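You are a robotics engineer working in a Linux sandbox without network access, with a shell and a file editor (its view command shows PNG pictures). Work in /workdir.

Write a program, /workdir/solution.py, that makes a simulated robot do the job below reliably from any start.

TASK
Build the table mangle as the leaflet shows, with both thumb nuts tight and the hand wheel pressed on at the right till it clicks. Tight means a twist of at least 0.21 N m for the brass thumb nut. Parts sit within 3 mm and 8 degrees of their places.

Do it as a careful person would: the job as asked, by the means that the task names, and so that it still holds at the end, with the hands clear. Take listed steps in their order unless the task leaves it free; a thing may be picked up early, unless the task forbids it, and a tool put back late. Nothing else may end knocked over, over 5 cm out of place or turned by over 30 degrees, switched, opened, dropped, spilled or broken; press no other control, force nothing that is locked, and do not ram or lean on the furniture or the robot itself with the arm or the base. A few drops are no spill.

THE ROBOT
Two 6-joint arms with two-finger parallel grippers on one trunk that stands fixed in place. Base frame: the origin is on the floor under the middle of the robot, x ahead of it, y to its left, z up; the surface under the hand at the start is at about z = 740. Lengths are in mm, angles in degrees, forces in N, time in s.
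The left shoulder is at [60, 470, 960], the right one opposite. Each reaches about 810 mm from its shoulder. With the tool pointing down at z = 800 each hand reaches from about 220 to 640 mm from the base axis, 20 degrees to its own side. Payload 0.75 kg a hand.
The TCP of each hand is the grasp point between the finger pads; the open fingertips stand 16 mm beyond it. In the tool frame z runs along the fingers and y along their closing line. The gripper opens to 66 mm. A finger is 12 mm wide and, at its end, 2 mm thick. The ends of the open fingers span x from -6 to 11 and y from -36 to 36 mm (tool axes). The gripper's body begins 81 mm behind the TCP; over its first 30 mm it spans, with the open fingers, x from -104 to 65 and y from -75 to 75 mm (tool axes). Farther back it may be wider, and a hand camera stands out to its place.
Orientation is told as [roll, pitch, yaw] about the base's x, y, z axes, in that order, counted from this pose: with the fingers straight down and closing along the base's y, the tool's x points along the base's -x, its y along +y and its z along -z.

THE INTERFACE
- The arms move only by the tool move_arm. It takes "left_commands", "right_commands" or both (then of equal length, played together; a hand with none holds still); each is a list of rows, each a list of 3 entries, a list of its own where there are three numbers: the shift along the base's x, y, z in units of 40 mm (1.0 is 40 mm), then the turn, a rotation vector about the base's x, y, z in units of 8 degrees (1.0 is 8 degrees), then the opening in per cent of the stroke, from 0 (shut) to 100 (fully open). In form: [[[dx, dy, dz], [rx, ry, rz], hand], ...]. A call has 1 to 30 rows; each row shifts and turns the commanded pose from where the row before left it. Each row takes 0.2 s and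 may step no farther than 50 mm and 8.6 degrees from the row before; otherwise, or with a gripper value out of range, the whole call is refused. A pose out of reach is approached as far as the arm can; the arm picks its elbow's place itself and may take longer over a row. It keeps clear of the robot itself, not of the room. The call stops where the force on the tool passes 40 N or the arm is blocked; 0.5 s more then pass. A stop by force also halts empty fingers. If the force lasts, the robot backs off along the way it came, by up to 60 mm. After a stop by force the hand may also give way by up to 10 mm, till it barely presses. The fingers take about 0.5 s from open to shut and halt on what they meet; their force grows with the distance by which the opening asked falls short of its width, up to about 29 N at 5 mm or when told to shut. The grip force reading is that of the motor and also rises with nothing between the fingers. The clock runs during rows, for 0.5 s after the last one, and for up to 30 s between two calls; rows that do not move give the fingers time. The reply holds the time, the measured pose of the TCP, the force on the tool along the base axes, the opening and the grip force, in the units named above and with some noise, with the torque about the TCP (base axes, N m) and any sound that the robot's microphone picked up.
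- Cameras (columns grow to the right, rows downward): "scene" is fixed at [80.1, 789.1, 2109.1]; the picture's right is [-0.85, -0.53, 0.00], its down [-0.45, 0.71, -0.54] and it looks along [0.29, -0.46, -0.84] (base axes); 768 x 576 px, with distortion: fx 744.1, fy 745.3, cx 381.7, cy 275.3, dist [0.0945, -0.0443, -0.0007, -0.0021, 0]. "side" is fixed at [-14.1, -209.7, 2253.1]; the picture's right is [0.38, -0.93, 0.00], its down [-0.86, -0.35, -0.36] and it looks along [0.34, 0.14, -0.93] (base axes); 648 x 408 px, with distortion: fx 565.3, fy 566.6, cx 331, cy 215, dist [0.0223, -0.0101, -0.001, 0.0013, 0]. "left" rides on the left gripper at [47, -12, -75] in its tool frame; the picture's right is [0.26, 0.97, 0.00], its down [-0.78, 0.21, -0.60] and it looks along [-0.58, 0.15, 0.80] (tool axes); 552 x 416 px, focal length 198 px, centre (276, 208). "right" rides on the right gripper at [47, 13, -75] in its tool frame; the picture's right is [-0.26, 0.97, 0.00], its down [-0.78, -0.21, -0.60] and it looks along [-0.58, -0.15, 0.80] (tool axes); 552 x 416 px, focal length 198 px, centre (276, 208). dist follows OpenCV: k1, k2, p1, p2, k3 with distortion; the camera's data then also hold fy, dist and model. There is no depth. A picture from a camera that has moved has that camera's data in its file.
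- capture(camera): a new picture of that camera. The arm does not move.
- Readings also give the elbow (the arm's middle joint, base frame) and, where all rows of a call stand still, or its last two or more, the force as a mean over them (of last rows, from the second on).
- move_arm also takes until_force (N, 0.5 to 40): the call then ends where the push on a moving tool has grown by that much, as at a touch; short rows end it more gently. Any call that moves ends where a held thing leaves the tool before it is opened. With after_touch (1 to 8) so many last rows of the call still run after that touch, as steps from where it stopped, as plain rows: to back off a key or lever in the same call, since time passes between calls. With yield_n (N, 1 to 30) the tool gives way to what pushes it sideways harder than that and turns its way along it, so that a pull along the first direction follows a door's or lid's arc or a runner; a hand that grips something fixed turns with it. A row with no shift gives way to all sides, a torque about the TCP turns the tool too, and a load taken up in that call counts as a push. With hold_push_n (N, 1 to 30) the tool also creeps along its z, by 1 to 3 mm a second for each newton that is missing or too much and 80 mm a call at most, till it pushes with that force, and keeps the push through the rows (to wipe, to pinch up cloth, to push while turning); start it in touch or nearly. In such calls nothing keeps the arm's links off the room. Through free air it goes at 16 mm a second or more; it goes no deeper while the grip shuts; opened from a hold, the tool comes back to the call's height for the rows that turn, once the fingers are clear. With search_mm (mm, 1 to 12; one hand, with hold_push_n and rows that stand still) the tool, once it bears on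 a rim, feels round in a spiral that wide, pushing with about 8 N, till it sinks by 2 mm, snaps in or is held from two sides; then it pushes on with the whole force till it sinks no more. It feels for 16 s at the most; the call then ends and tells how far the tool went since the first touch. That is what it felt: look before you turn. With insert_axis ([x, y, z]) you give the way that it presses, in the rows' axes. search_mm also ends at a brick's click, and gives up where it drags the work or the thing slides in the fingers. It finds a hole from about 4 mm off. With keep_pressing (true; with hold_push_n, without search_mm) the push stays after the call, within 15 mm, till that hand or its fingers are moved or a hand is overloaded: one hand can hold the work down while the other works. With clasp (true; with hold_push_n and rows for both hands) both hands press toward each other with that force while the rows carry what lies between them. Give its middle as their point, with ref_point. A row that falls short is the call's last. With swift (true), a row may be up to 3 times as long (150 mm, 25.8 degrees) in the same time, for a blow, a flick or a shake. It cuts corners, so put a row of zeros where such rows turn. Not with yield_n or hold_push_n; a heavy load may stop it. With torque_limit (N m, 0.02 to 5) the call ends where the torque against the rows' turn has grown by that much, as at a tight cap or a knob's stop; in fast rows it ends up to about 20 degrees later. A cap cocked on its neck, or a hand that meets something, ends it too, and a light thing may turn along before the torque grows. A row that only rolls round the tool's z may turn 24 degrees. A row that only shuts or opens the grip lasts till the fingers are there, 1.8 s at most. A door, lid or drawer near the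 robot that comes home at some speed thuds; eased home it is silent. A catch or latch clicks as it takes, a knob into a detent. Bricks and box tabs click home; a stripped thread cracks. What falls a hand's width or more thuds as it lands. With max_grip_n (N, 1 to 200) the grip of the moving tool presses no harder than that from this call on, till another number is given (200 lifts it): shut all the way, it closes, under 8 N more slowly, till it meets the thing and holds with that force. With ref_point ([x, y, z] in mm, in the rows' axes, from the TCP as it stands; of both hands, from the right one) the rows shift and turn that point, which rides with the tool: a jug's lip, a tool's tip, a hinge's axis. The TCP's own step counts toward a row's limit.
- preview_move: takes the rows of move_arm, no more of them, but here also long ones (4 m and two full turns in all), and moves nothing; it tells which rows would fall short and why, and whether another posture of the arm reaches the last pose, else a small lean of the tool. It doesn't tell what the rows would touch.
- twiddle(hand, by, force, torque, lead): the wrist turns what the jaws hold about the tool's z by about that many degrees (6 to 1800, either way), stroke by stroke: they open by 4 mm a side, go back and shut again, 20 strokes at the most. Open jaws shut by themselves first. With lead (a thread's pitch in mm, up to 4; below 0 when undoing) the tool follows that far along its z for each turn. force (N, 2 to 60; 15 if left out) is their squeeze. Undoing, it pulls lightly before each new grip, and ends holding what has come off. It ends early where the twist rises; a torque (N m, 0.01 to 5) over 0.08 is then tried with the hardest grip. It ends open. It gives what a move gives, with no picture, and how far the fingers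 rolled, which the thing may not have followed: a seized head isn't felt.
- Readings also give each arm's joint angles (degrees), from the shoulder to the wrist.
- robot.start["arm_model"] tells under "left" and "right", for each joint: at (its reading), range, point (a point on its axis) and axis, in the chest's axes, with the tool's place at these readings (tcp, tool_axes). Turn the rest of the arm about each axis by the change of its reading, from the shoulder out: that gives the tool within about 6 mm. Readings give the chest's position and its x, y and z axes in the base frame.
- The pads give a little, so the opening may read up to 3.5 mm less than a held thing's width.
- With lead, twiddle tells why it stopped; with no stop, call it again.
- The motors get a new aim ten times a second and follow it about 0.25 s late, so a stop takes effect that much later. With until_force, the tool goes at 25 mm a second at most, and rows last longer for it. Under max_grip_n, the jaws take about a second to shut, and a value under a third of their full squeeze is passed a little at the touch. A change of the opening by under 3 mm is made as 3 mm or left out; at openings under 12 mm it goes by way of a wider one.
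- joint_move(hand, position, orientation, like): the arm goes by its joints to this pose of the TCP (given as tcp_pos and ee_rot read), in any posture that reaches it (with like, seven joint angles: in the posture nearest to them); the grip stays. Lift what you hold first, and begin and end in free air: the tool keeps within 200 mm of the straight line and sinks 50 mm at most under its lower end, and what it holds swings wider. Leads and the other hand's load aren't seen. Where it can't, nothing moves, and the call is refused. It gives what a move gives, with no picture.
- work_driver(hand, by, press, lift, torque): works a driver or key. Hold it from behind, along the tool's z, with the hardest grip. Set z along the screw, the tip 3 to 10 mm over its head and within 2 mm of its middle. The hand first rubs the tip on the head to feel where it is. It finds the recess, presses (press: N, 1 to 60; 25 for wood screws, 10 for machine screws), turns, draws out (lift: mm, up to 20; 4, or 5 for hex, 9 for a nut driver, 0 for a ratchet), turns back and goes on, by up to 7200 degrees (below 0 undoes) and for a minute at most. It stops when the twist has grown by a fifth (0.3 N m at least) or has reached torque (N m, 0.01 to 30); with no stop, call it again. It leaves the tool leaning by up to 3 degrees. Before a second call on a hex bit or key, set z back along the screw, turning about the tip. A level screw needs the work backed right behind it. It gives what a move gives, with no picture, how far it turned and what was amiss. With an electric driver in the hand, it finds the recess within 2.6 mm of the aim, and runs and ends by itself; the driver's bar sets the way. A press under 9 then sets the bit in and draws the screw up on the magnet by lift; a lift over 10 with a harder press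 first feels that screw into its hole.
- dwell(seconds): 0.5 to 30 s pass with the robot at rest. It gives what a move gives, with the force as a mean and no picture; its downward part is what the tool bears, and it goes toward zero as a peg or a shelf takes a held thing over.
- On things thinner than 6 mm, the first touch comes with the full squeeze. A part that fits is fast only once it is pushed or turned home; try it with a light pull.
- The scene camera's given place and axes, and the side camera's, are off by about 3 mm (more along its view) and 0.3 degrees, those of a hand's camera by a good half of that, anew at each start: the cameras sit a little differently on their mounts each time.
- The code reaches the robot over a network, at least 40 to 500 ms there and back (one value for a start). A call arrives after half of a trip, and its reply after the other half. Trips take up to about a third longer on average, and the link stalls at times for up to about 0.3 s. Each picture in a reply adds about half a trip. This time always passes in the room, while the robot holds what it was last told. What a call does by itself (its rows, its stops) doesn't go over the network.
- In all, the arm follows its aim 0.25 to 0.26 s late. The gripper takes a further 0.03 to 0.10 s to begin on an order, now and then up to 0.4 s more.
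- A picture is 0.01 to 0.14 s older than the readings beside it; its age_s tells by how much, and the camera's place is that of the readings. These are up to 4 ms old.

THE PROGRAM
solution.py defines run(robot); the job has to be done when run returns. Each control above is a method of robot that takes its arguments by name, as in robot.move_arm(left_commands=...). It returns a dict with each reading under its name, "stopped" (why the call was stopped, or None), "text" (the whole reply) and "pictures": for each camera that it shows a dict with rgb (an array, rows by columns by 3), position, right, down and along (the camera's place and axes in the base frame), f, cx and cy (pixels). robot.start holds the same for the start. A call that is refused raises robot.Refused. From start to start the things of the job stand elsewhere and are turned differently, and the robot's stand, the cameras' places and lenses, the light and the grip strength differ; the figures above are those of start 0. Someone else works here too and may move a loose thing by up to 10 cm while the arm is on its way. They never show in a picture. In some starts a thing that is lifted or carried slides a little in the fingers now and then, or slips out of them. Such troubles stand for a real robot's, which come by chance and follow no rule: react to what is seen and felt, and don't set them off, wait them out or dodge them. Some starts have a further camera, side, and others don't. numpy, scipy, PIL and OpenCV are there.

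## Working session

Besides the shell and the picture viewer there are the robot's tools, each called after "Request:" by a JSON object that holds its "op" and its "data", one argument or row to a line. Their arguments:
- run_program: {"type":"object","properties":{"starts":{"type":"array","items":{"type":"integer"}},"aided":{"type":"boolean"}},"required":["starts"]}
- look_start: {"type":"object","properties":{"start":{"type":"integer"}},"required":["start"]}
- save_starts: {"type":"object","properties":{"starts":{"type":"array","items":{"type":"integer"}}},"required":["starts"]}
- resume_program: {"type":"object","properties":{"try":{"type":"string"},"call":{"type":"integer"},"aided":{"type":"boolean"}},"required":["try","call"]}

Start 0 reads:
t: 0.0
left_tcp_pos: [280.9, 66.6, 1096.6]
left_ee_rot: [0.8, 0.5, -0.3]
left_ft_force: [0.1, -0.5, 0.3]
left_wrist_torque: [-0.02, -0.01, -0.03]
left_grip_width: 66.1
left_grip_force: 0.1
left_joint angles: [61.3, 23.9, 0.0, 49.5, 0.0, 107.6, 61.0]
left_elbow: [144.2, 316.0, 1210.1]
right_tcp_pos: [304.5, -177.8, 1112.9]
right_ee_rot: [-0.6, 0.7, 0.2]
right_ft_force: [-1.0, -0.2, 0.4]
right_wrist_torque: [-0.03, 0.0, 0.0]
right_grip_width: 66.1
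right_grip_force: 0.1
right_joint angles: [50.0, 6.0, 0.0, 72.4, 0.2, 102.6, 49.8]
right_elbow: [117.9, -400.9, 1251.8]
chest position: [-0.0, 0.1, 959.9]
chest axes: [[1.0, 0.0, 0.0], [0.0, 1.0, 0.0], [0.0, 0.0, 1.0]]
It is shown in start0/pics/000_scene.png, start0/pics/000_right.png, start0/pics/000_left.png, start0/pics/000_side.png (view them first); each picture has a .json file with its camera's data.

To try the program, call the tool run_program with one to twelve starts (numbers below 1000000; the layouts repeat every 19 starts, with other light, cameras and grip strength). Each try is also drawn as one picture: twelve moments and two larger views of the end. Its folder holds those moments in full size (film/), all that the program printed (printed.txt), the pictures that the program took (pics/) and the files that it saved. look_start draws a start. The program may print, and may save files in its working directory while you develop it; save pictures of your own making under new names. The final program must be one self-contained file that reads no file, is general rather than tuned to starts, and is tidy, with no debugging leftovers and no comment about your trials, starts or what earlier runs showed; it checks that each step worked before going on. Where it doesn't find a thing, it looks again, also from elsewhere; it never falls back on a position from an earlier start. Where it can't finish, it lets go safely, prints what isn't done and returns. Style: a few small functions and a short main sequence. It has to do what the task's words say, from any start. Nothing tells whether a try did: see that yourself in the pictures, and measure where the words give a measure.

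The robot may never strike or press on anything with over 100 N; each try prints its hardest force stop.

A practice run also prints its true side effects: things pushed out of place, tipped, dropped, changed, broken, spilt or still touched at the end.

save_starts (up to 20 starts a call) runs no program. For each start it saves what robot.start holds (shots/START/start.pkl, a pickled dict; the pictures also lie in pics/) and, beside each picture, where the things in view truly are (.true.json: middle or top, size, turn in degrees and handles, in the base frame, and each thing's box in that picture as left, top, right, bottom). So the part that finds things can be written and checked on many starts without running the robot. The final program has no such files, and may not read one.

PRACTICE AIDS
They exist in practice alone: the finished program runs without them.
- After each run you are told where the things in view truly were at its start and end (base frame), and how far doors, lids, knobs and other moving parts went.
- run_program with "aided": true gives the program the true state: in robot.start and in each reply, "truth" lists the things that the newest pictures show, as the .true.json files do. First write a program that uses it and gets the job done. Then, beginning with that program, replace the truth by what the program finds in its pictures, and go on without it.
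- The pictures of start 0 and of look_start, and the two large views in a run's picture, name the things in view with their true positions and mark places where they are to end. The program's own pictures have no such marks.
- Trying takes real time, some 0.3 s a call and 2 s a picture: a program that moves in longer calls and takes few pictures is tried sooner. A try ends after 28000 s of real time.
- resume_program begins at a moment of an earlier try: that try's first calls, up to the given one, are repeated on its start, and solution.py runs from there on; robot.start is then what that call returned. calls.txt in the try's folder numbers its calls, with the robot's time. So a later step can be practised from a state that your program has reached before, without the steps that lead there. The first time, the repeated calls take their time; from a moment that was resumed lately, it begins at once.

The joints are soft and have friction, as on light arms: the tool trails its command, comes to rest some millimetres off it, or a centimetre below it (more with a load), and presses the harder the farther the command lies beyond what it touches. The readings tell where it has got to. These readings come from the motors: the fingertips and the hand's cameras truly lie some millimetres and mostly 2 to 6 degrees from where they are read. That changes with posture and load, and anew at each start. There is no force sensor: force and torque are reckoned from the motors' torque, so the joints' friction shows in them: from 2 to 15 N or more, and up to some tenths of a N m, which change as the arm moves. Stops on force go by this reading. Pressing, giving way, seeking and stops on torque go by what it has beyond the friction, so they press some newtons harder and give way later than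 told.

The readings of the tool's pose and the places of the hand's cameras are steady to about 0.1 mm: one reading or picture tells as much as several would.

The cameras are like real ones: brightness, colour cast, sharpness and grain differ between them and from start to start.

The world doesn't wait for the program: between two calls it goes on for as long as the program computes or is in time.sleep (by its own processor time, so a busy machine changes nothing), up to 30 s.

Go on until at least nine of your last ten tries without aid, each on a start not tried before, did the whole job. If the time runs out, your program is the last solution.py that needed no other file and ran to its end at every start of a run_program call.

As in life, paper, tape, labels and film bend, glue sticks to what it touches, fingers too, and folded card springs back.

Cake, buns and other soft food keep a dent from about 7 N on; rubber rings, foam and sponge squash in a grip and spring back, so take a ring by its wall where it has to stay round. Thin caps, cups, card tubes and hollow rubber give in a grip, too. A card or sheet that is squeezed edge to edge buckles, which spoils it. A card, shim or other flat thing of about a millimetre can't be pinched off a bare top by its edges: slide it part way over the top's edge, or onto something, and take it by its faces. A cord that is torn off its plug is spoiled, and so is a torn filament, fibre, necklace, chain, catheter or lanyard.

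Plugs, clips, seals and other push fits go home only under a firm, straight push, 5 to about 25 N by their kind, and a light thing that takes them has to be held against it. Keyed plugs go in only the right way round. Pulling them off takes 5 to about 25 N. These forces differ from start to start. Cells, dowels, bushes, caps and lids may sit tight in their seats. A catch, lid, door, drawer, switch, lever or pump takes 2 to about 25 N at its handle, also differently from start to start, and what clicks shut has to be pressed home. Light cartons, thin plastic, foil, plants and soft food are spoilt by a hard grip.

```bash
cd /workdir; ls -laR . | head -60; cat start0/pics/*.json; nproc; free -g; python3 -c "import cv2, scipy, numpy; print(cv2.__version__, scipy.__version__, numpy.__version__)"
```

```text
.:
total 16
drwxr-xr-x  4 agent agent 4096 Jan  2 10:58 .
drwxr-xr-x 22 root  root  4096 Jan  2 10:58 ..
drwxr-xr-x  2 agent agent 4096 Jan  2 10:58 pics
drwxr-xr-x  3 agent agent 4096 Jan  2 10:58 start0

./pics:
total 8
drwxr-xr-x 2 agent agent 4096 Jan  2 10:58 .
drwxr-xr-x 4 agent agent 4096 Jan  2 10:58 ..

./start0:
total 12
drwxr-xr-x 3 agent agent 4096 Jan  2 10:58 .
drwxr-xr-x 4 agent agent 4096 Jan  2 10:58 ..
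drwxr-xr-x 2 agent agent 4096 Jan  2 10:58 pics

./start0/pics:
total 1724
drwxr-xr-x 2 agent agent   4096 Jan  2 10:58 .
drwxr-xr-x 3 agent agent   4096 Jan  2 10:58 ..
-rw-r--r-- 1 agent agent    195 Jan  1  1970 000_left.json
-rw-r--r-- 1 agent agent 309305 Jan  1  1970 000_left.png
-rw-r--r-- 1 agent agent    198 Jan  1  1970 000_right.json
-rw-r--r-- 1 agent agent 326250 Jan  1  1970 000_right.png
-rw-r--r-- 1 agent agent    275 Jan  1  1970 000_scene.json
-rw-r--r-- 1 agent agent 657061 Jan  1  1970 000_scene.png
-rw-r--r-- 1 agent agent    273 Jan  1  1970 000_side.json
-rw-r--r-- 1 agent agent 441887 Jan  1  1970 000_side.png
{"position": [235.2, 54.1, 1173.4], "right": [-0.2536, 0.9672, 0.0154], "down": [0.7802, 0.1951, 0.5943], "along": [0.5719, 0.1628, -0.8041], "f": 198.5, "cx": 276.0, "cy": 208.0, "age_s": 0.128}{"position": [257.7, -165.5, 1189.0], "right": [0.2507, 0.968, -0.0134], "down": [0.7839, -0.1947, 0.5896], "along": [0.5681, -0.1583, -0.8076], "f": 198.5, "cx": 276.0, "cy": 208.0, "age_s": 0.127}{"position": [80.1, 789.1, 2109.1], "right": [-0.846, -0.5332, 0.0], "down": [-0.4478, 0.7106, -0.5427], "along": [0.2893, -0.4591, -0.8399], "f": 744.1, "cx": 381.7, "cy": 275.3, "fy": 745.3, "dist": [0.0945, -0.0443, -0.0007, -0.0021, 0], "model": "radial", "age_s": 0.139}{"position": [-14.1, -209.7, 2253.1], "right": [0.3792, -0.9253, 0.0], "down": [-0.8622, -0.3534, -0.363], "along": [0.3359, 0.1377, -0.9318], "f": 565.3, "cx": 331.0, "cy": 215.0, "fy": 566.6, "dist": [0.0223, -0.0101, -0.001, 0.0013, 0], "model": "radial", "age_s": 0.12}2
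               total        used        free      shared  buff/cache   available
Mem:               3           0           3           0           0           3
Swap:              0           0           0
4.12.0 1.16.1 2.3.5
```

View /workdir/start0/pics/000_scene.png

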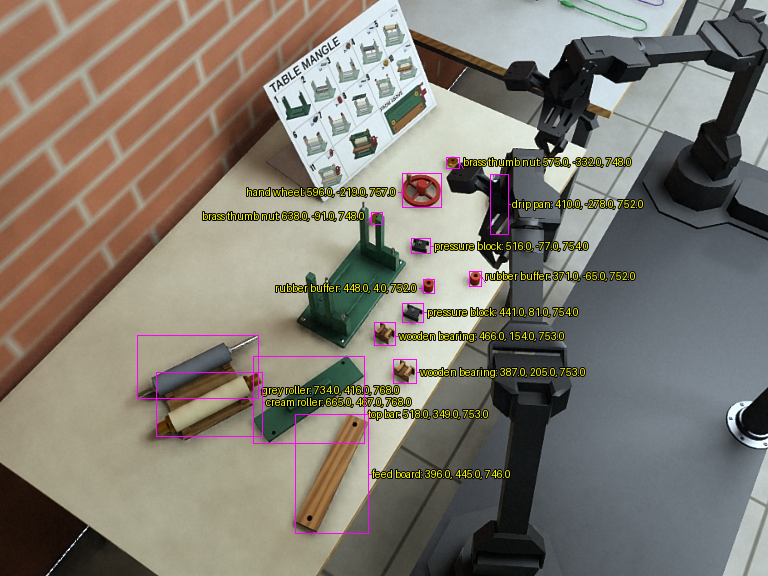

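View /workdir/start0/pics/000_right.png

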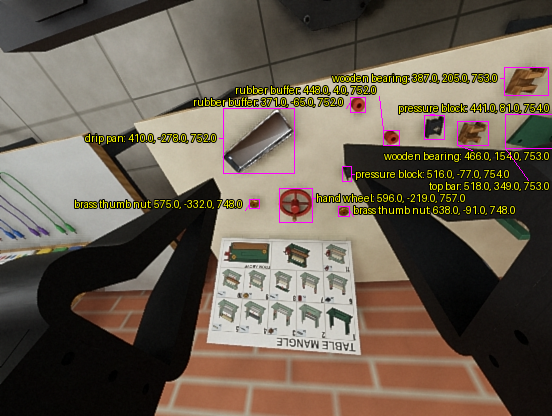

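View /workdir/start0/pics/000_left.png

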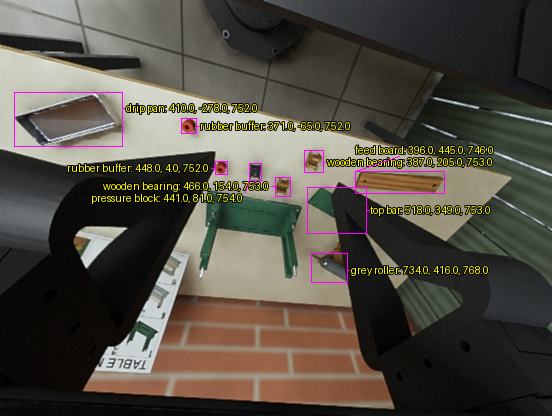

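View /workdir/start0/pics/000_side.png

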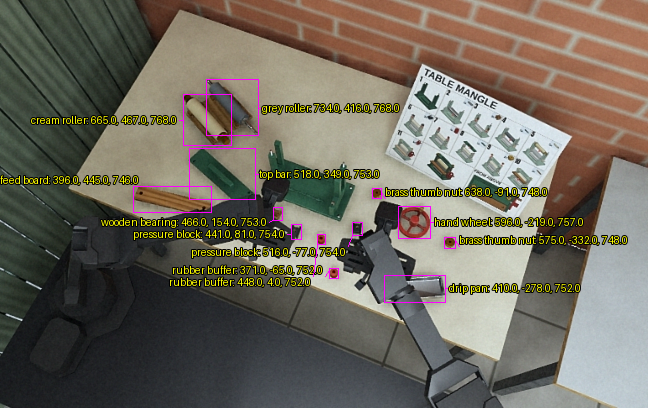

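Request:
{"op": "save_starts", "data": {
  "starts": [0,1,2,3,4,5,6,7,8,9,10,11,12,13,14,15,16,17,18]
}}

```text
shots/0: start.pkl, pics/000_scene.true.json, pics/000_right.true.json, pics/000_left.true.json, pics/000_side.true.json
shots/1: start.pkl, pics/000_scene.true.json, pics/000_right.true.json, pics/000_left.true.json, pics/000_side.true.json
shots/2: start.pkl, pics/000_scene.true.json, pics/000_right.true.json, pics/000_left.true.json, pics/000_side.true.json
shots/3: start.pkl, pics/000_scene.true.json, pics/000_right.true.json, pics/000_left.true.json, pics/000_side.true.json
shots/4: start.pkl, pics/000_scene.true.json, pics/000_right.true.json, pics/000_left.true.json, pics/000_side.true.json
shots/5: start.pkl, pics/000_scene.true.json, pics/000_right.true.json, pics/000_left.true.json, pics/000_side.true.json
shots/6: start.pkl, pics/000_scene.true.json, pics/000_right.true.json, pics/000_left.true.json, pics/000_side.true.json
shots/7: start.pkl, pics/000_scene.true.json, pics/000_right.true.json, pics/000_left.true.json, pics/000_side.true.json
shots/8: start.pkl, pics/000_scene.true.json, pics/000_right.true.json, pics/000_left.true.json, pics/000_side.true.json
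shots/9: start.pkl, pics/000_scene.true.json, pics/000_right.true.json, pics/000_left.true.json, pics/000_side.true.json
shots/10: start.pkl, pics/000_scene.true.json, pics/000_right.true.json, pics/000_left.true.json, pics/000_side.true.json
shots/11: start.pkl, pics/000_scene.true.json, pics/000_right.true.json, pics/000_left.true.json, pics/000_side.true.json
shots/12: start.pkl, pics/000_scene.true.json, pics/000_right.true.json, pics/000_left.true.json, pics/000_side.true.json
shots/13: start.pkl, pics/000_scene.true.json, pics/000_right.true.json, pics/000_left.true.json, pics/000_side.true.json
shots/14: start.pkl, pics/000_scene.true.json, pics/000_right.true.json, pics/000_left.true.json, pics/000_side.true.json
shots/15: start.pkl, pics/000_scene.true.json, pics/000_right.true.json, pics/000_left.true.json, pics/000_side.true.json
shots/16: start.pkl, pics/000_scene.true.json, pics/000_right.true.json, pics/000_left.true.json, pics/000_side.true.json
shots/17: start.pkl, pics/000_scene.true.json, pics/000_right.true.json, pics/000_left.true.json, pics/000_side.true.json
shots/18: start.pkl, pics/000_scene.true.json, pics/000_right.true.json, pics/000_left.true.json, pics/000_side.true.json
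```

```bash
cd /workdir; ls -R shots | head -40; cat shots/0/pics/*scene.true.json; python3 -c "
import pickle
d=pickle.load(open('shots/0/start.pkl','rb'))
for k,v in d.items():
    if k!='pictures': print(k, repr(v))
print({k:list(v.keys()) for k,v in d['pictures'].items()})
"; pip list 2>/dev/null
```

```text
shots:
0
1
10
11
12
13
14
15
16
17
18
2
3
4
5
6
7
8
9

shots/0:
pics
start.pkl

shots/0/pics:
000_left.json
000_left.png
000_left.true.json
000_right.json
000_right.png
000_right.true.json
000_scene.json
000_scene.png
000_scene.true.json
000_side.json
000_side.png
000_side.true.json

shots/1:
{"time_s": 0.0, "things": [{"name": "drip pan", "centre": [410.0, -278.0, 752.0], "size": [168.0, 58.0, 24.0], "yaw": -63.0, "tilt": 0, "foot_top_z": [740.0, 764.0], "box": [490, 174, 508, 234]}, {"name": "wooden bearing", "centre": [466.0, 154.0, 753.0], "size": [25.0, 36.0, 27.0], "yaw": -93.0, "tilt": 0, "foot_top_z": [740.0, 767.0], "box": [374, 322, 395, 345]}, {"name": "pressure block", "centre": [441.0, 81.0, 754.0], "size": [25.0, 36.0, 29.0], "yaw": -85.0, "tilt": 0, "foot_top_z": [740.0, 769.0], "box": [402, 303, 423, 322]}, {"name": "rubber buffer", "centre": [371.0, -65.0, 752.0], "size": [22.0, 22.0, 24.0], "yaw": -70.0, "tilt": 0, "foot_top_z": [740.0, 764.0], "box": [469, 271, 481, 286]}, {"name": "wooden bearing", "centre": [387.0, 205.0, 753.0], "size": [25.0, 36.0, 27.0], "yaw": -94.0, "tilt": 0, "foot_top_z": [740.0, 767.0], "box": [393, 359, 416, 383]}, {"name": "pressure block", "centre": [516.0, -77.0, 754.0], "size": [25.0, 36.0, 29.0], "yaw": -74.0, "tilt": 0, "foot_top_z": [740.0, 769.0], "box": [411, 238, 430, 253]}, {"name": "rubber buffer", "centre": [448.0, 4.0, 752.0], "size": [22.0, 22.0, 24.0], "yaw": -72.0, "tilt": 0, "foot_top_z": [740.0,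 764.0], "box": [423, 279, 434, 293]}, {"name": "grey roller", "centre": [734.0, 416.0, 768.0], "size": [40.0, 40.0, 252.0], "yaw": 153.0, "tilt": 90, "foot_top_z": [747.0, 788.0], "box": [137, 335, 258, 398]}, {"name": "cream roller", "centre": [665.0, 467.0, 768.0], "size": [40.0, 40.0, 206.0], "yaw": -27.0, "tilt": 90, "foot_top_z": [747.0, 788.0], "box": [156, 372, 262, 436]}, {"name": "top bar", "centre": [518.0, 349.0, 753.0], "size": [224.0, 56.0, 26.0], "yaw": -110.0, "tilt": 0, "foot_top_z": [740.0, 766.0], "box": [253, 356, 364, 443]}, {"name": "feed board", "centre": [396.0, 445.0, 746.0], "size": [220.0, 42.0, 12.0], "yaw": -82.0, "tilt": 0, "foot_top_z": [740.0, 752.0], "box": [295, 414, 368, 533]}, {"name": "brass thumb nut", "centre": [638.0, -91.0, 748.0], "size": [28.0, 28.0, 17.0], "yaw": -86.0, "tilt": 0, "foot_top_z": [740.0, 757.0], "box": [371, 212, 382, 224]}, {"name": "brass thumb nut", "centre": [575.0, -332.0, 748.0], "size": [28.0, 28.0, 17.0], "yaw": -111.0, "tilt": 0, "foot_top_z": [740.0, 757.0], "box": [446, 157, 459, 168]}, {"name": "hand wheel", "centre": [596.0, -219.0, 757.0], "size": [92.0, 92.0, 34.0], "yaw": -101.0, "tilt": 0, "foot_top_z": [740.0, 774.0], "box": [402, 173, 441, 207]}]}stopped None
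text 't: 0.0\nleft_tcp_pos: [280.9, 66.6, 1096.6]\nleft_ee_rot: [0.8, 0.5, -0.3]\nleft_ft_force: [0.1, -0.5, 0.3]\nleft_wrist_torque: [-0.02, -0.01, -0.03]\nleft_grip_width: 66.1\nleft_grip_force: 0.1\nleft_joint angles: [61.3, 23.9, 0.0, 49.5, 0.0, 107.6, 61.0]\nleft_elbow: [144.2, 316.0, 1210.1]\nright_tcp_pos: [304.5, -177.8, 1112.9]\nright_ee_rot: [-0.6, 0.7, 0.2]\nright_ft_force: [-1.0, -0.2, 0.4]\nright_wrist_torque: [-0.03, 0.0, 0.0]\nright_grip_width: 66.1\nright_grip_force: 0.1\nright_joint angles: [50.0, 6.0, 0.0, 72.4, 0.2, 102.6, 49.8]\nright_elbow: [117.9, -400.9, 1251.8]\nchest position: [-0.0, 0.1, 959.9]\nchest axes: [[1.0, 0.0, 0.0], [0.0, 1.0, 0.0], [0.0, 0.0, 1.0]]'
t 0.0
left_tcp_pos [280.9, 66.6, 1096.6]
left_ee_rot [0.8, 0.5, -0.3]
left_ft_force [0.1, -0.5, 0.3]
left_wrist_torque [-0.02, -0.01, -0.03]
left_grip_width 66.1
left_grip_force 0.1
left_joint angles [61.3, 23.9, 0.0, 49.5, 0.0, 107.6, 61.0]
left_elbow [144.2, 316.0, 1210.1]
right_tcp_pos [304.5, -177.8, 1112.9]
right_ee_rot [-0.6, 0.7, 0.2]
right_ft_force [-1.0, -0.2, 0.4]
right_wrist_torque [-0.03, 0.0, 0.0]
right_grip_width 66.1
right_grip_force 0.1
right_joint angles [50.0, 6.0, 0.0, 72.4, 0.2, 102.6, 49.8]
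right_elbow [117.9, -400.9, 1251.8]
chest position [-0.0, 0.1, 959.9]
chest axes [[1.0, 0.0, 0.0], [0.0, 1.0, 0.0], [0.0, 0.0, 1.0]]
arm_model {'left': {'at': [61.28, 23.87, 0.0, 49.46, 0.04, 107.64, 60.99], 'range': [[-175.0, 175.0], [-104.0, 70.0], [0.0, 0.0], [2.0, 178.0], [-175.0, 175.0], [-105.0, 126.0], [-175.0, 175.0]], 'point': [[60.0, 470.0, -48.0], [60.0, 470.0, 0.0], [60.0, 470.0, 0.0], [144.5, 315.8, 250.2], [236.5, 147.8, 307.6], [282.6, 63.7, 336.3], [281.7, 65.2, 231.6]], 'axis': [[0.0, 0.0, -1.0], [0.877, 0.4805, 0.0], [0.0, 0.0, 0.0], [0.877, 0.4805, 0.0], [-0.4602, 0.8401, -0.287], [0.8771, 0.4803, -0.0007], [0.0087, -0.0144, 0.9999]], 'slides': [False, False, False, False, False, False, False], 'tcp': [280.9, 66.6, 136.6], 'tool_axes': [[-1.0, 0.0045, 0.008], [0.0046, 0.9999, 0.0143], [-0.0079, 0.0144, -0.9999]]}, 'right': {'at': [49.98, 5.95, 0.0, 72.43, 0.21, 102.59, 49.79], 'range': [[-175.0, 175.0], [-104.0, 70.0], [0.0, 0.0], [2.0, 178.0], [-175.0, 175.0], [-105.0, 126.0], [-175.0, 175.0]], 'point': [[60.0, -470.0, -48.1], [60.0, -470.0, 0.0], [60.0, -470.0, 0.0], [118.1, -400.8, 292.2], [244.1, -250.8, 332.5], [307.0, -175.8, 352.6], [305.6, -176.9, 247.9]], 'axis': [[0.0, 0.0, 1.0], [-0.7659, 0.643, 0.0], [0.0, 0.0, 0.0], [-0.7659, 0.643, 0.0], [0.6298, 0.7502, 0.2014], [-0.7663, 0.6424, 0.0036], [-0.0137, -0.0106, -0.9999]], 'slides': [False, False, False, False, False, False, False], 'tcp': [304.4, -177.9, 152.9], 'tool_axes': [[-0.9999, -0.0033, 0.0129], [-0.0034, 0.9999, -0.0106], [-0.0129, -0.0106, -0.9999]]}}
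{'scene': ['position', 'right', 'down', 'along', 'f', 'cx', 'cy', 'fy', 'dist', 'model', 'age_s', 'rgb'], 'right': ['position', 'right', 'down', 'along', 'f', 'cx', 'cy', 'age_s', 'rgb'], 'left': ['position', 'right', 'down', 'along', 'f', 'cx', 'cy', 'age_s', 'rgb'], 'side': ['position', 'right', 'down', 'along', 'f', 'cx', 'cy', 'fy', 'dist', 'model', 'age_s', 'rgb']}
```

```bash
cd /workdir; mkdir -p w; python3 -c "
import cv2, numpy as np
ims=[cv2.imread(f'shots/{i}/pics/000_scene.png') for i in range(19)]
print([i.shape for i in ims])
ims=[cv2.resize(i,(640,480)) for i in ims]+[np.zeros((480,640,3),np.uint8)]*5
for k in range(4):
    s=ims[6*k:6*k+6]
    cv2.imwrite(f'w/m{k}.png',np.vstack([np.hstack(s[:3]),np.hstack(s[3:])]))
"; python3 -m pip list 2>/dev/null; which gcc g++ cc clang; python3 --version
```

```text
[(576, 768, 3), (576, 768, 3), (576, 768, 3), (576, 768, 3), (576, 768, 3), (576, 768, 3), (576, 768, 3), (576, 768, 3), (576, 768, 3), (576, 768, 3), (576, 768, 3), (576, 768, 3), (576, 768, 3), (576, 768, 3), (576, 768, 3), (576, 768, 3), (576, 768, 3), (576, 768, 3), (576, 768, 3)]
Python 3.13.15which: no gcc in (/usr/local/sbin:/usr/local/bin:/usr/sbin:/usr/bin:/sbin:/bin)
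which: no g++ in (/usr/local/sbin:/usr/local/bin:/usr/sbin:/usr/bin:/sbin:/bin)
which: no cc in (/usr/local/sbin:/usr/local/bin:/usr/sbin:/usr/bin:/sbin:/bin)
which: no clang in (/usr/local/sbin:/usr/local/bin:/usr/sbin:/usr/bin:/sbin:/bin)
```

View /workdir/w/m0.png

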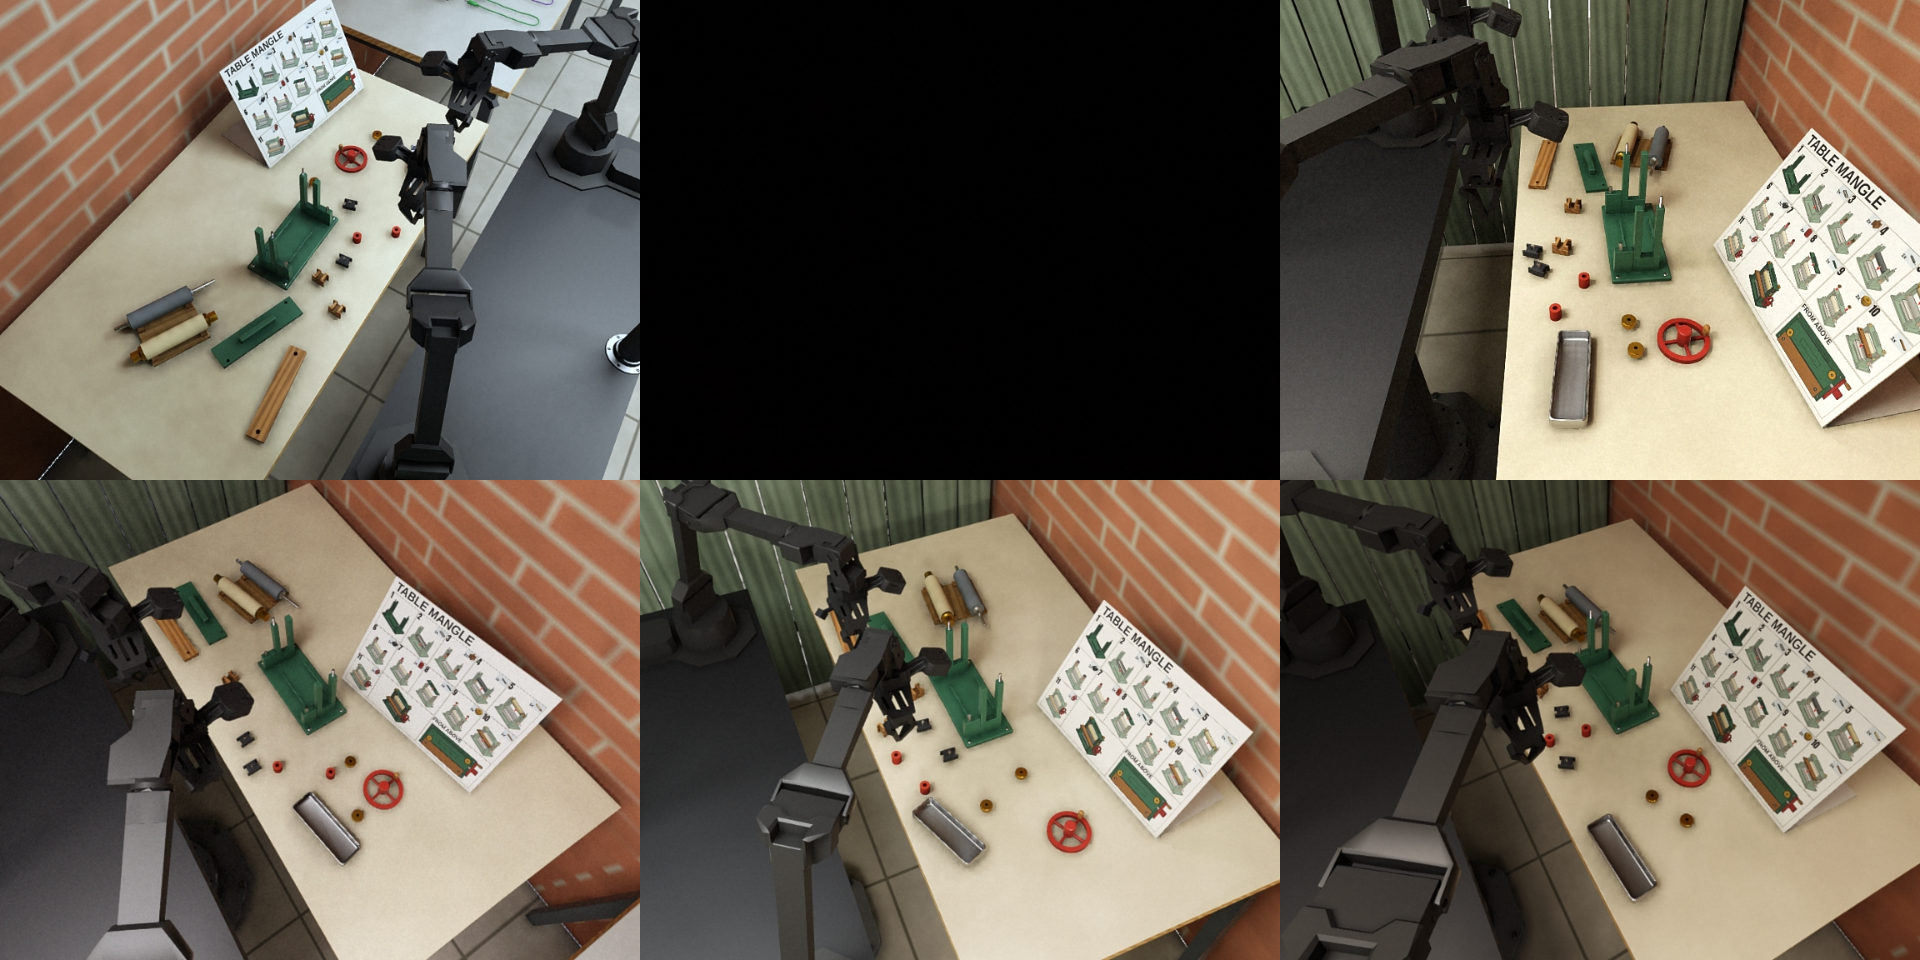

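View /workdir/w/m1.png

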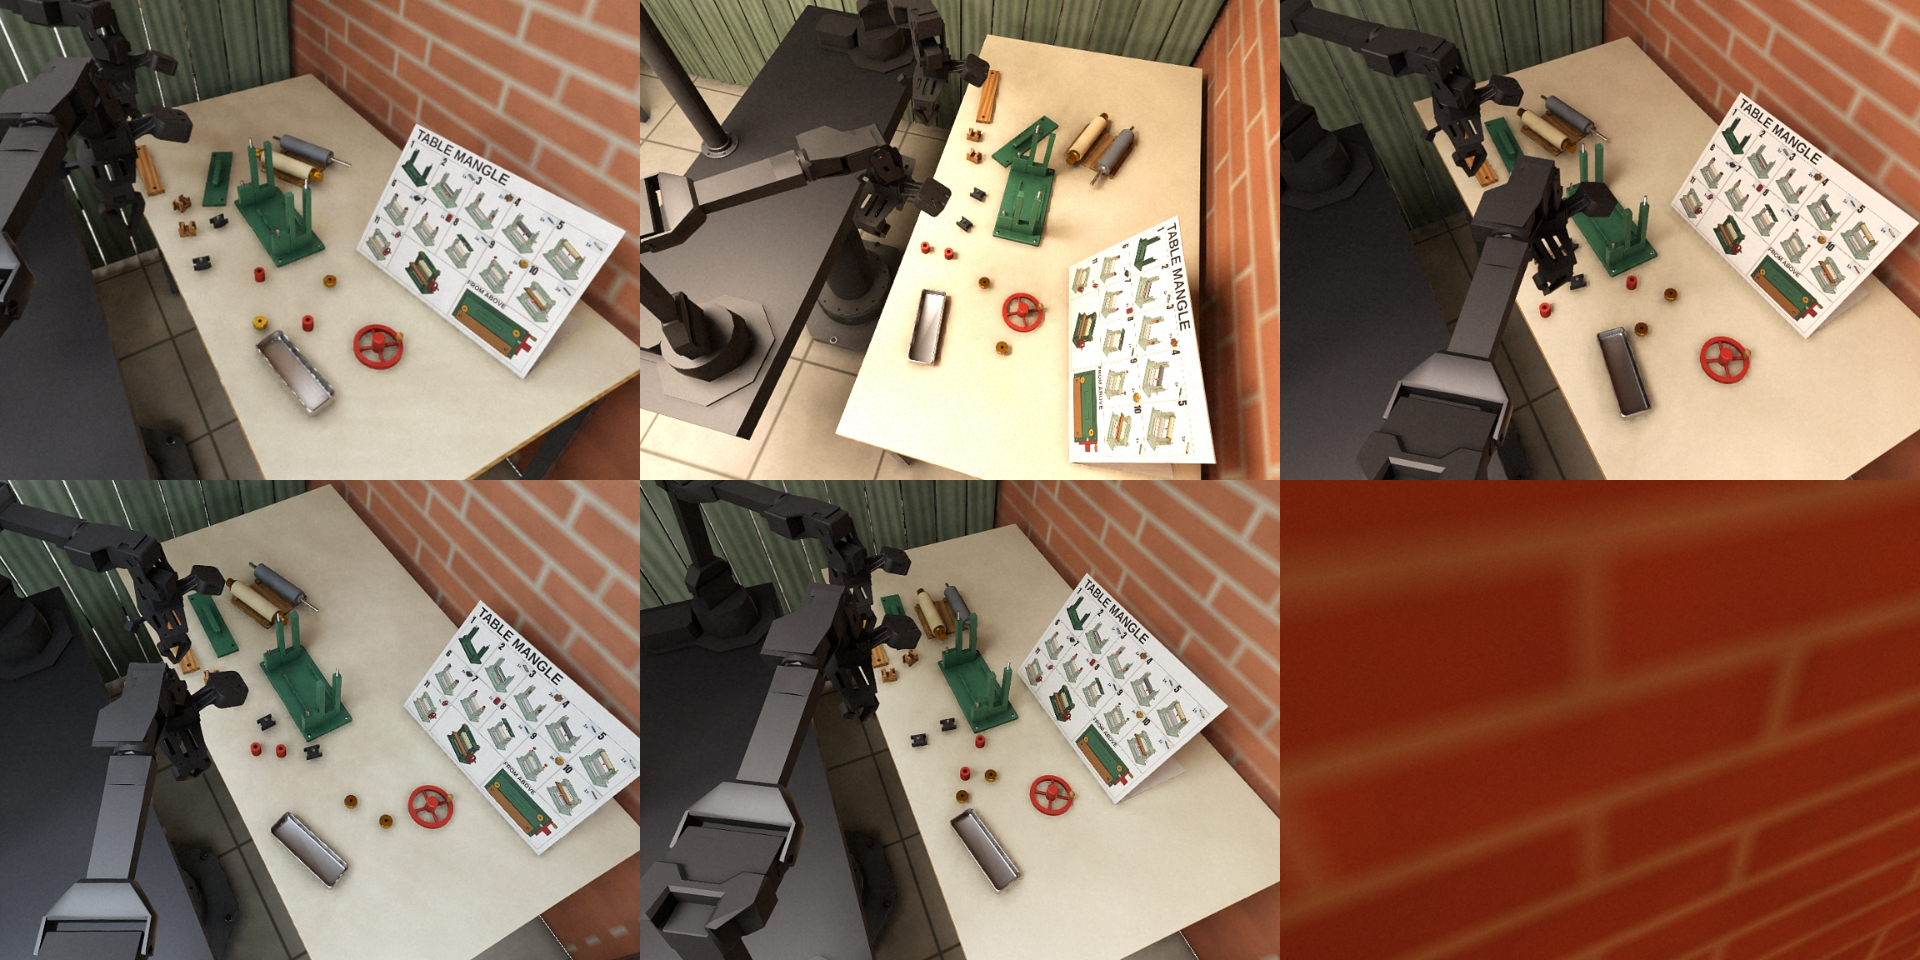

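View /workdir/w/m2.png

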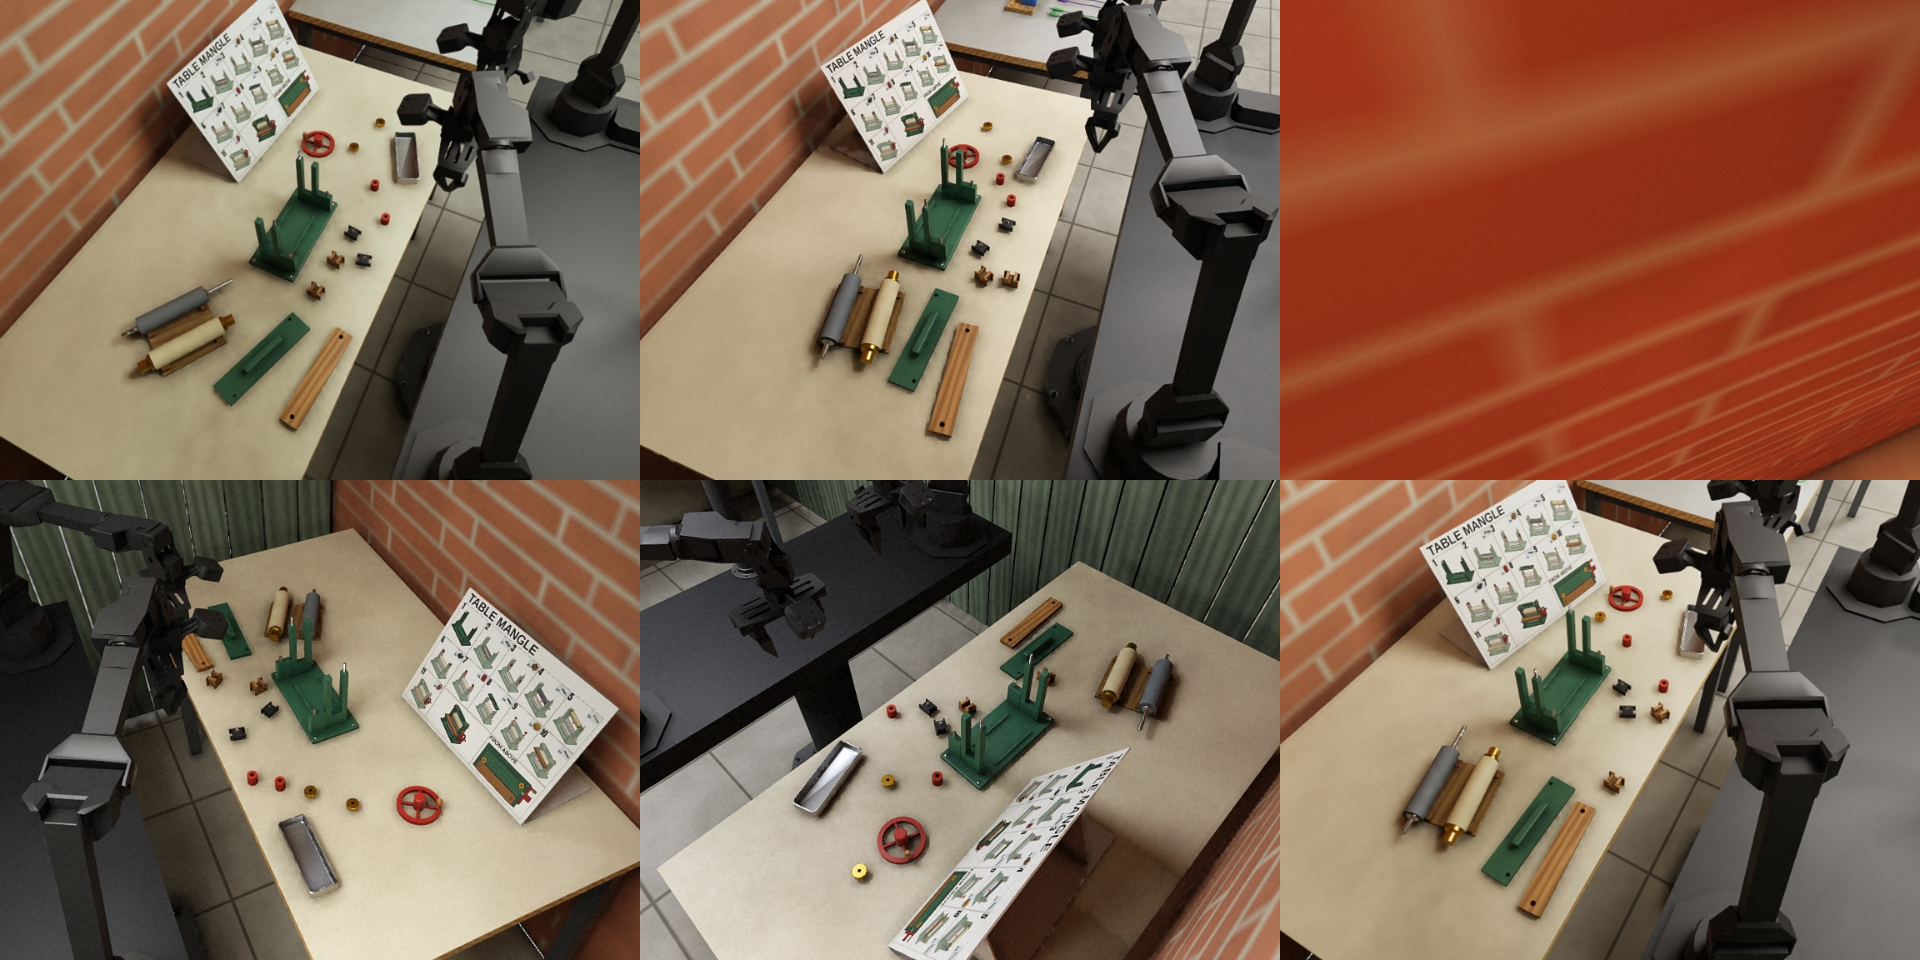

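```bash
cd /workdir; cat > w/tab.py <<'E'
import json,glob,pickle,numpy as np
from collections import defaultdict
A=defaultdict(list)
for s in range(19):
    T={}
    for f in glob.glob(f'shots/{s}/pics/*.true.json'):
        for t in json.load(open(f))['things']:
            T[(t['name'],tuple(t['centre']))]=t
    d=pickle.load(open(f'shots/{s}/start.pkl','rb'))
    print(s,len(T),list(d['pictures']),d['left_tcp_pos'],d['right_tcp_pos'],d['chest position'],d['arm_model']['left']['point'][1],d['arm_model']['right']['point'][1], d['pictures']['left']['f'],d['pictures']['right']['f'],d['pictures']['left']['rgb'].shape)
    for (n,c),t in T.items(): A[n].append((s,c,t['yaw'],t['size'],t['foot_top_z']))
for n in A:
    print(n, A[n][0][3], set(tuple(a[3]) for a in A[n]), set(tuple(a[4]) for a in A[n]))
    print('  ',' '.join(f'{a[0]}:({a[1][0]:.0f},{a[1][1]:.0f},{a[2]:.0f})' for a in A[n]))
E
python3 w/tab.py
```

```text
0 14 ['scene', 'right', 'left', 'side'] [280.9, 66.6, 1096.6] [304.5, -177.8, 1112.9] [-0.0, 0.1, 959.9] [60.0, 470.0, 0.0] [60.0, -470.0, 0.0] 198.5 198.5 (416, 552, 3)
1 14 ['scene', 'right', 'left', 'side'] [364.3, 203.5, 1039.2] [326.9, -131.5, 1038.5] [-0.1, 0.1, 960.0] [60.0, 470.0, 0.0] [60.0, -470.0, 0.0] 198.5 198.5 (416, 552, 3)
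2 14 ['scene', 'right', 'left', 'side'] [272.7, 96.3, 1093.8] [329.4, -125.2, 1039.7] [-0.1, 0.1, 960.1] [60.0, 470.0, 0.0] [60.0, -470.0, 0.0] 198.5 198.5 (416, 552, 3)
3 14 ['scene', 'right', 'left', 'side'] [260.3, 125.9, 1072.8] [271.0, -98.7, 1078.4] [-0.0, -0.1, 959.9] [60.0, 470.0, 0.0] [60.0, -470.0, 0.0] 198.5 198.5 (416, 552, 3)
4 14 ['scene', 'right', 'left', 'side'] [330.3, 124.8, 1038.6] [334.7, -109.2, 1038.7] [0.0, 0.1, 960.1] [60.0, 470.0, 0.0] [60.0, -470.0, 0.0] 198.5 198.5 (416, 552, 3)
5 14 ['scene', 'right', 'left', 'side'] [323.0, 142.9, 1039.1] [322.5, -141.7, 1038.9] [0.2, 0.0, 960.0] [60.0, 470.0, 0.0] [60.0, -470.0, 0.0] 198.5 198.5 (416, 552, 3)
6 14 ['scene', 'right', 'left', 'side'] [319.5, 149.5, 1039.0] [263.0, -118.9, 1078.8] [0.1, 0.1, 960.2] [60.0, 470.0, 0.0] [60.0, -470.0, 0.0] 198.5 198.5 (416, 552, 3)
7 14 ['scene', 'right', 'left', 'side'] [345.3, 71.6, 1038.1] [356.8, -216.3, 1039.8] [0.0, -0.1, 960.0] [60.0, 470.0, 0.0] [60.0, -470.0, 0.0] 198.5 198.5 (416, 552, 3)
8 14 ['scene', 'right', 'left', 'side'] [317.6, 155.2, 1039.3] [332.0, -117.7, 1038.3] [-0.1, -0.1, 960.1] [60.0, 470.0, 0.0] [60.0, -470.0, 0.0] 198.5 198.5 (416, 552, 3)
9 14 ['scene', 'right', 'left', 'side'] [328.9, 125.9, 1038.7] [268.3, -105.8, 1059.4] [-0.0, 0.1, 959.9] [60.0, 470.0, 0.0] [60.0, -470.0, 0.0] 198.5 198.5 (416, 552, 3)
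10 14 ['scene', 'right', 'left', 'side'] [331.8, 121.4, 1039.0] [271.2, -99.0, 1076.1] [-0.1, -0.0, 960.0] [60.0, 470.0, 0.0] [60.0, -470.0, 0.0] 198.5 198.5 (416, 552, 3)
11 14 ['scene', 'right', 'left', 'side'] [269.7, 103.0, 1100.7] [325.0, -135.7, 1038.8] [0.1, -0.0, 959.9] [60.0, 470.0, 0.0] [60.0, -470.0, 0.0] 198.5 198.5 (416, 552, 3)
12 14 ['scene', 'right', 'left', 'side'] [280.8, 68.3, 1091.0] [264.8, -115.9, 1100.1] [-0.0, 0.2, 959.9] [60.0, 470.0, 0.0] [60.0, -470.0, 0.0] 198.5 198.5 (416, 552, 3)
13 14 ['scene', 'right', 'left', 'side'] [278.0, 77.8, 1096.2] [312.0, -164.9, 1039.6] [-0.2, -0.1, 959.9] [60.0, 470.0, 0.0] [60.0, -470.0, 0.0] 198.5 198.5 (416, 552, 3)
14 14 ['scene', 'right', 'left', 'side'] [273.1, 94.8, 1059.5] [318.2, -152.8, 1039.8] [-0.1, -0.0, 960.1] [60.0, 470.0, 0.0] [60.0, -470.0, 0.0] 198.5 198.5 (416, 552, 3)
15 14 ['scene', 'right', 'left', 'side'] [333.4, 116.4, 1039.2] [270.8, -100.0, 1098.1] [0.1, -0.0, 960.0] [60.0, 470.0, 0.0] [60.0, -470.0, 0.0] 198.5 198.5 (416, 552, 3)
16 14 ['scene', 'right', 'left', 'side'] [265.6, 115.0, 1089.8] [313.6, -162.1, 1039.4] [-0.2, 0.2, 959.9] [60.0, 470.0, 0.0] [60.0, -470.0, 0.0] 198.5 198.5 (416, 552, 3)
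17 14 ['scene', 'right', 'left', 'side'] [276.0, 85.6, 1079.4] [268.9, -105.0, 1088.4] [0.0, 0.1, 960.0] [60.0, 470.0, 0.0] [60.0, -470.0, 0.0] 198.5 198.5 (416, 552, 3)
18 14 ['scene', 'right', 'left', 'side'] [335.6, 109.5, 1038.8] [327.3, -130.5, 1038.8] [-0.1, -0.2, 960.0] [60.0, 470.0, 0.0] [60.0, -470.0, 0.0] 198.5 198.5 (416, 552, 3)
drip pan [168.0, 58.0, 24.0] {(168.0, 58.0, 24.0)} {(740.0, 764.0)}
   0:(410,-278,-63) 1:(412,-161,-107) 2:(432,-233,-96) 3:(434,-237,-81) 4:(398,-208,-68) 5:(433,-281,-87) 6:(436,-271,-80) 7:(434,-296,-84) 8:(433,-221,-102) 9:(406,-242,-71) 10:(423,-290,-78) 11:(436,-240,-79) 12:(417,-242,-66) 13:(427,-207,-94) 14:(435,-274,-82) 15:(441,-281,-91) 16:(397,-221,-72) 17:(398,-228,-72) 18:(408,-223,-82)
wooden bearing [25.0, 36.0, 27.0] {(25.0, 36.0, 27.0)} {(740.0, 767.0)}
   0:(466,154,-93) 0:(387,205,-94) 1:(413,309,-79) 1:(423,239,-70) 2:(454,224,-104) 2:(424,84,-110) 3:(436,214,-76) 3:(430,159,-87) 4:(470,173,-77) 4:(369,100,-67) 5:(531,242,-123) 5:(469,179,-59) 6:(406,271,-59) 6:(389,177,-110) 7:(392,286,-94) 7:(412,210,-108) 8:(464,304,-99) 8:(410,84,-70) 9:(403,238,-113) 9:(431,159,-75) 10:(384,225,-99) 10:(456,261,-63) 11:(451,207,-89) 11:(394,177,-124) 12:(462,223,-94) 12:(455,130,-99) 13:(431,210,-112) 13:(372,196,-86) 14:(378,265,-115) 14:(450,195,-61) 15:(436,258,-52) 15:(525,191,-79) 16:(545,310,-90) 16:(474,110,-98) 17:(369,244,-91) 17:(363,43,-114) 18:(424,240,-126) 18:(531,284,-126)
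pressure block [25.0, 36.0, 29.0] {(25.0, 36.0, 29.0)} {(740.0, 769.0)}
   0:(441,81,-85) 0:(516,-77,-74) 1:(469,88,-125) 1:(463,170,-108) 2:(362,75,-111) 2:(376,20,-120) 3:(388,45,-86) 3:(367,-26,-89) 4:(450,71,-95) 4:(474,-30,-93) 5:(485,90,-110) 5:(433,-43,-124) 6:(461,168,-83) 6:(381,58,-102) 7:(454,86,-107) 7:(444,-14,-116) 8:(474,86,-73) 8:(448,-4,-101) 9:(461,62,-89) 9:(517,-56,-103) 10:(470,19,-100) 10:(389,3,-102) 11:(460,93,-53) 11:(376,95,-86) 12:(395,102,-76) 12:(449,44,-96) 13:(465,139,-107) 13:(429,46,-92) 14:(375,80,-64) 14:(434,85,-81) 15:(427,69,-103) 15:(521,107,-63) 16:(470,29,-123) 16:(409,48,-90) 17:(427,75,-62) 17:(471,19,-99) 18:(384,91,-63) 18:(390,-10,-99)
rubber buffer [22.0, 22.0, 24.0] {(22.0, 22.0, 24.0)} {(740.0, 764.0)}
   0:(371,-65,-70) 0:(448,4,-72) 1:(412,21,-70) 1:(471,-40,-72) 2:(465,-19,-100) 2:(407,-96,-81) 3:(417,-58,-101) 3:(513,-139,-57) 4:(392,-90,-101) 4:(362,10,-76) 5:(511,14,-110) 5:(425,28,-103) 6:(506,-192,-88) 6:(475,-32,-126) 7:(368,-106,-67) 7:(429,-107,-113) 8:(360,-33,-60) 8:(549,-61,-103) 9:(457,-19,-68) 9:(411,12,-67) 10:(521,-55,-118) 10:(456,-120,-74) 11:(358,-106,-119) 11:(502,-94,-78) 12:(393,-29,-75) 12:(457,-117,-69) 13:(444,-33,-121) 13:(495,-97,-121) 14:(377,29,-62) 14:(578,-101,-56) 15:(459,-102,-95) 15:(412,-63,-97) 16:(358,-19,-86) 16:(560,-69,-59) 17:(390,-30,-116) 17:(529,-117,-121) 18:(445,48,-88) 18:(534,-67,-82)
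grey roller [40.0, 40.0, 252.0] {(40.0, 40.0, 252.0)} {(747.0, 788.0)}
   0:(734,416,153) 1:(694,465,-152) 2:(688,433,163) 3:(672,431,-166) 4:(727,426,174) 5:(706,375,-172) 6:(775,299,-152) 7:(782,300,159) 8:(672,455,-163) 9:(680,407,-161) 10:(649,373,177) 11:(698,359,159) 12:(710,393,146) 13:(679,392,-168) 14:(759,393,170) 15:(740,360,150) 16:(756,435,-163) 17:(676,410,-168) 18:(719,390,172)
cream roller [40.0, 40.0, 206.0] {(40.0, 40.0, 206.0)} {(747.0, 788.0)}
   0:(665,467,-27) 1:(612,438,28) 2:(612,472,-17) 3:(586,424,14) 4:(644,449,-6) 5:(620,378,8) 6:(694,271,28) 7:(708,343,-21) 8:(587,444,17) 9:(595,393,19) 10:(565,391,-3) 11:(624,402,-21) 12:(647,452,-34) 13:(593,388,12) 14:(678,422,-10) 15:(673,414,-30) 16:(671,424,17) 17:(590,406,12) 18:(637,415,-8)
top bar [224.0, 56.0, 26.0] {(224.0, 56.0, 26.0)} {(740.0, 766.0)}
   0:(518,349,-110) 1:(491,451,-91) 2:(505,404,-85) 3:(470,459,-90) 4:(476,366,-86) 5:(526,425,-85) 6:(524,339,-117) 7:(540,311,-122) 8:(481,458,-94) 9:(473,403,-93) 10:(472,424,-95) 11:(478,461,-81) 12:(496,404,-108) 13:(493,388,-91) 14:(535,453,-74) 15:(535,432,-94) 16:(469,373,-90) 17:(463,403,-92) 18:(509,468,-76)
feed board [220.0, 42.0, 12.0] {(220.0, 42.0, 12.0)} {(740.0, 752.0)}
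   0:(396,445,-82) 1:(385,477,-81) 2:(386,424,-99) 3:(377,442,-87) 4:(374,428,-93) 5:(420,422,-92) 6:(372,459,-93) 7:(393,459,-85) 8:(389,467,-88) 9:(375,394,-94) 10:(378,383,-91) 11:(373,460,-96) 12:(375,391,-96) 13:(405,443,-83) 14:(406,472,-86) 15:(425,422,-86) 16:(395,442,-88) 17:(386,423,-86) 18:(372,436,-91)
brass thumb nut [28.0, 28.0, 17.0] {(28.0, 28.0, 17.0)} {(740.0, 757.0)}
   0:(638,-91,-86) 0:(575,-332,-111) 1:(562,-89,-70) 1:(502,-142,-125) 2:(539,-129,-105) 2:(543,-191,-85) 3:(568,-140,-110) 3:(509,-253,-90) 4:(602,-138,-111) 4:(496,-183,-74) 5:(555,-201,-106) 5:(588,-280,-86) 6:(596,-118,-79) 6:(426,-145,-70) 7:(532,-160,-64) 7:(606,-300,-74) 8:(606,-125,-55) 8:(510,-163,-86) 9:(532,-196,-61) 9:(573,-267,-119) 10:(428,-169,-87) 10:(507,-146,-82) 11:(544,-177,-118) 11:(633,-308,-99) 12:(560,-215,-123) 12:(530,-332,-91) 13:(503,-179,-63) 13:(600,-296,-99) 14:(516,-100,-112) 14:(512,-204,-85) 15:(574,-213,-80) 15:(509,-148,-73) 16:(491,-143,-62) 16:(598,-301,-94) 17:(628,-160,-109) 17:(515,-319,-92) 18:(549,-126,-79) 18:(625,-323,-84)
hand wheel [92.0, 92.0, 34.0] {(92.0, 92.0, 34.0)} {(740.0, 774.0)}
   0:(596,-219,-101) 1:(596,-208,-103) 2:(631,-172,-84) 3:(595,-234,-81) 4:(631,-303,-63) 5:(665,-178,-66) 6:(598,-295,-108) 7:(633,-205,-66) 8:(620,-290,-113) 9:(673,-282,-102) 10:(610,-235,-126) 11:(637,-211,-83) 12:(657,-188,-86) 13:(623,-152,-56) 14:(618,-285,-85) 15:(700,-268,-126) 16:(604,-207,-113) 17:(606,-259,-81) 18:(610,-229,-87)
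```

Request:
{"op": "look_start", "data": {
  "start": 2
}}

```text
t: 0.0
left_tcp_pos: [272.7, 96.3, 1093.8]
left_ee_rot: [0.9, 0.4, -0.1]
left_ft_force: [-0.1, 0.4, -0.1]
left_wrist_torque: [-0.02, 0.02, 0.02]
left_grip_width: 66.0
left_grip_force: 0.0
left_joint angles: [60.4, 15.9, 0.0, 62.3, -0.1, 102.8, 60.2]
left_elbow: [129.0, 349.0, 1231.9]
right_tcp_pos: [329.4, -125.2, 1039.7]
right_ee_rot: [-0.6, 0.6, 0.3]
right_ft_force: [1.3, 0.6, -0.3]
right_wrist_torque: [0.01, 0.01, 0.02]
right_grip_width: 66.0
right_grip_force: 0.1
right_joint angles: [52.0, 16.2, 0.0, 72.3, 0.1, 92.4, 51.6]
right_elbow: [147.1, -358.9, 1231.9]
chest position: [-0.1, 0.1, 960.1]
chest axes: [[1.0, 0.0, 0.0], [0.0, 1.0, 0.0], [0.0, 0.0, 1.0]]
pictures: runs/002_start2/pics/000_scene.png, runs/002_start2/pics/000_right.png, runs/002_start2/pics/000_left.png, runs/002_start2/pics/000_side.png
```

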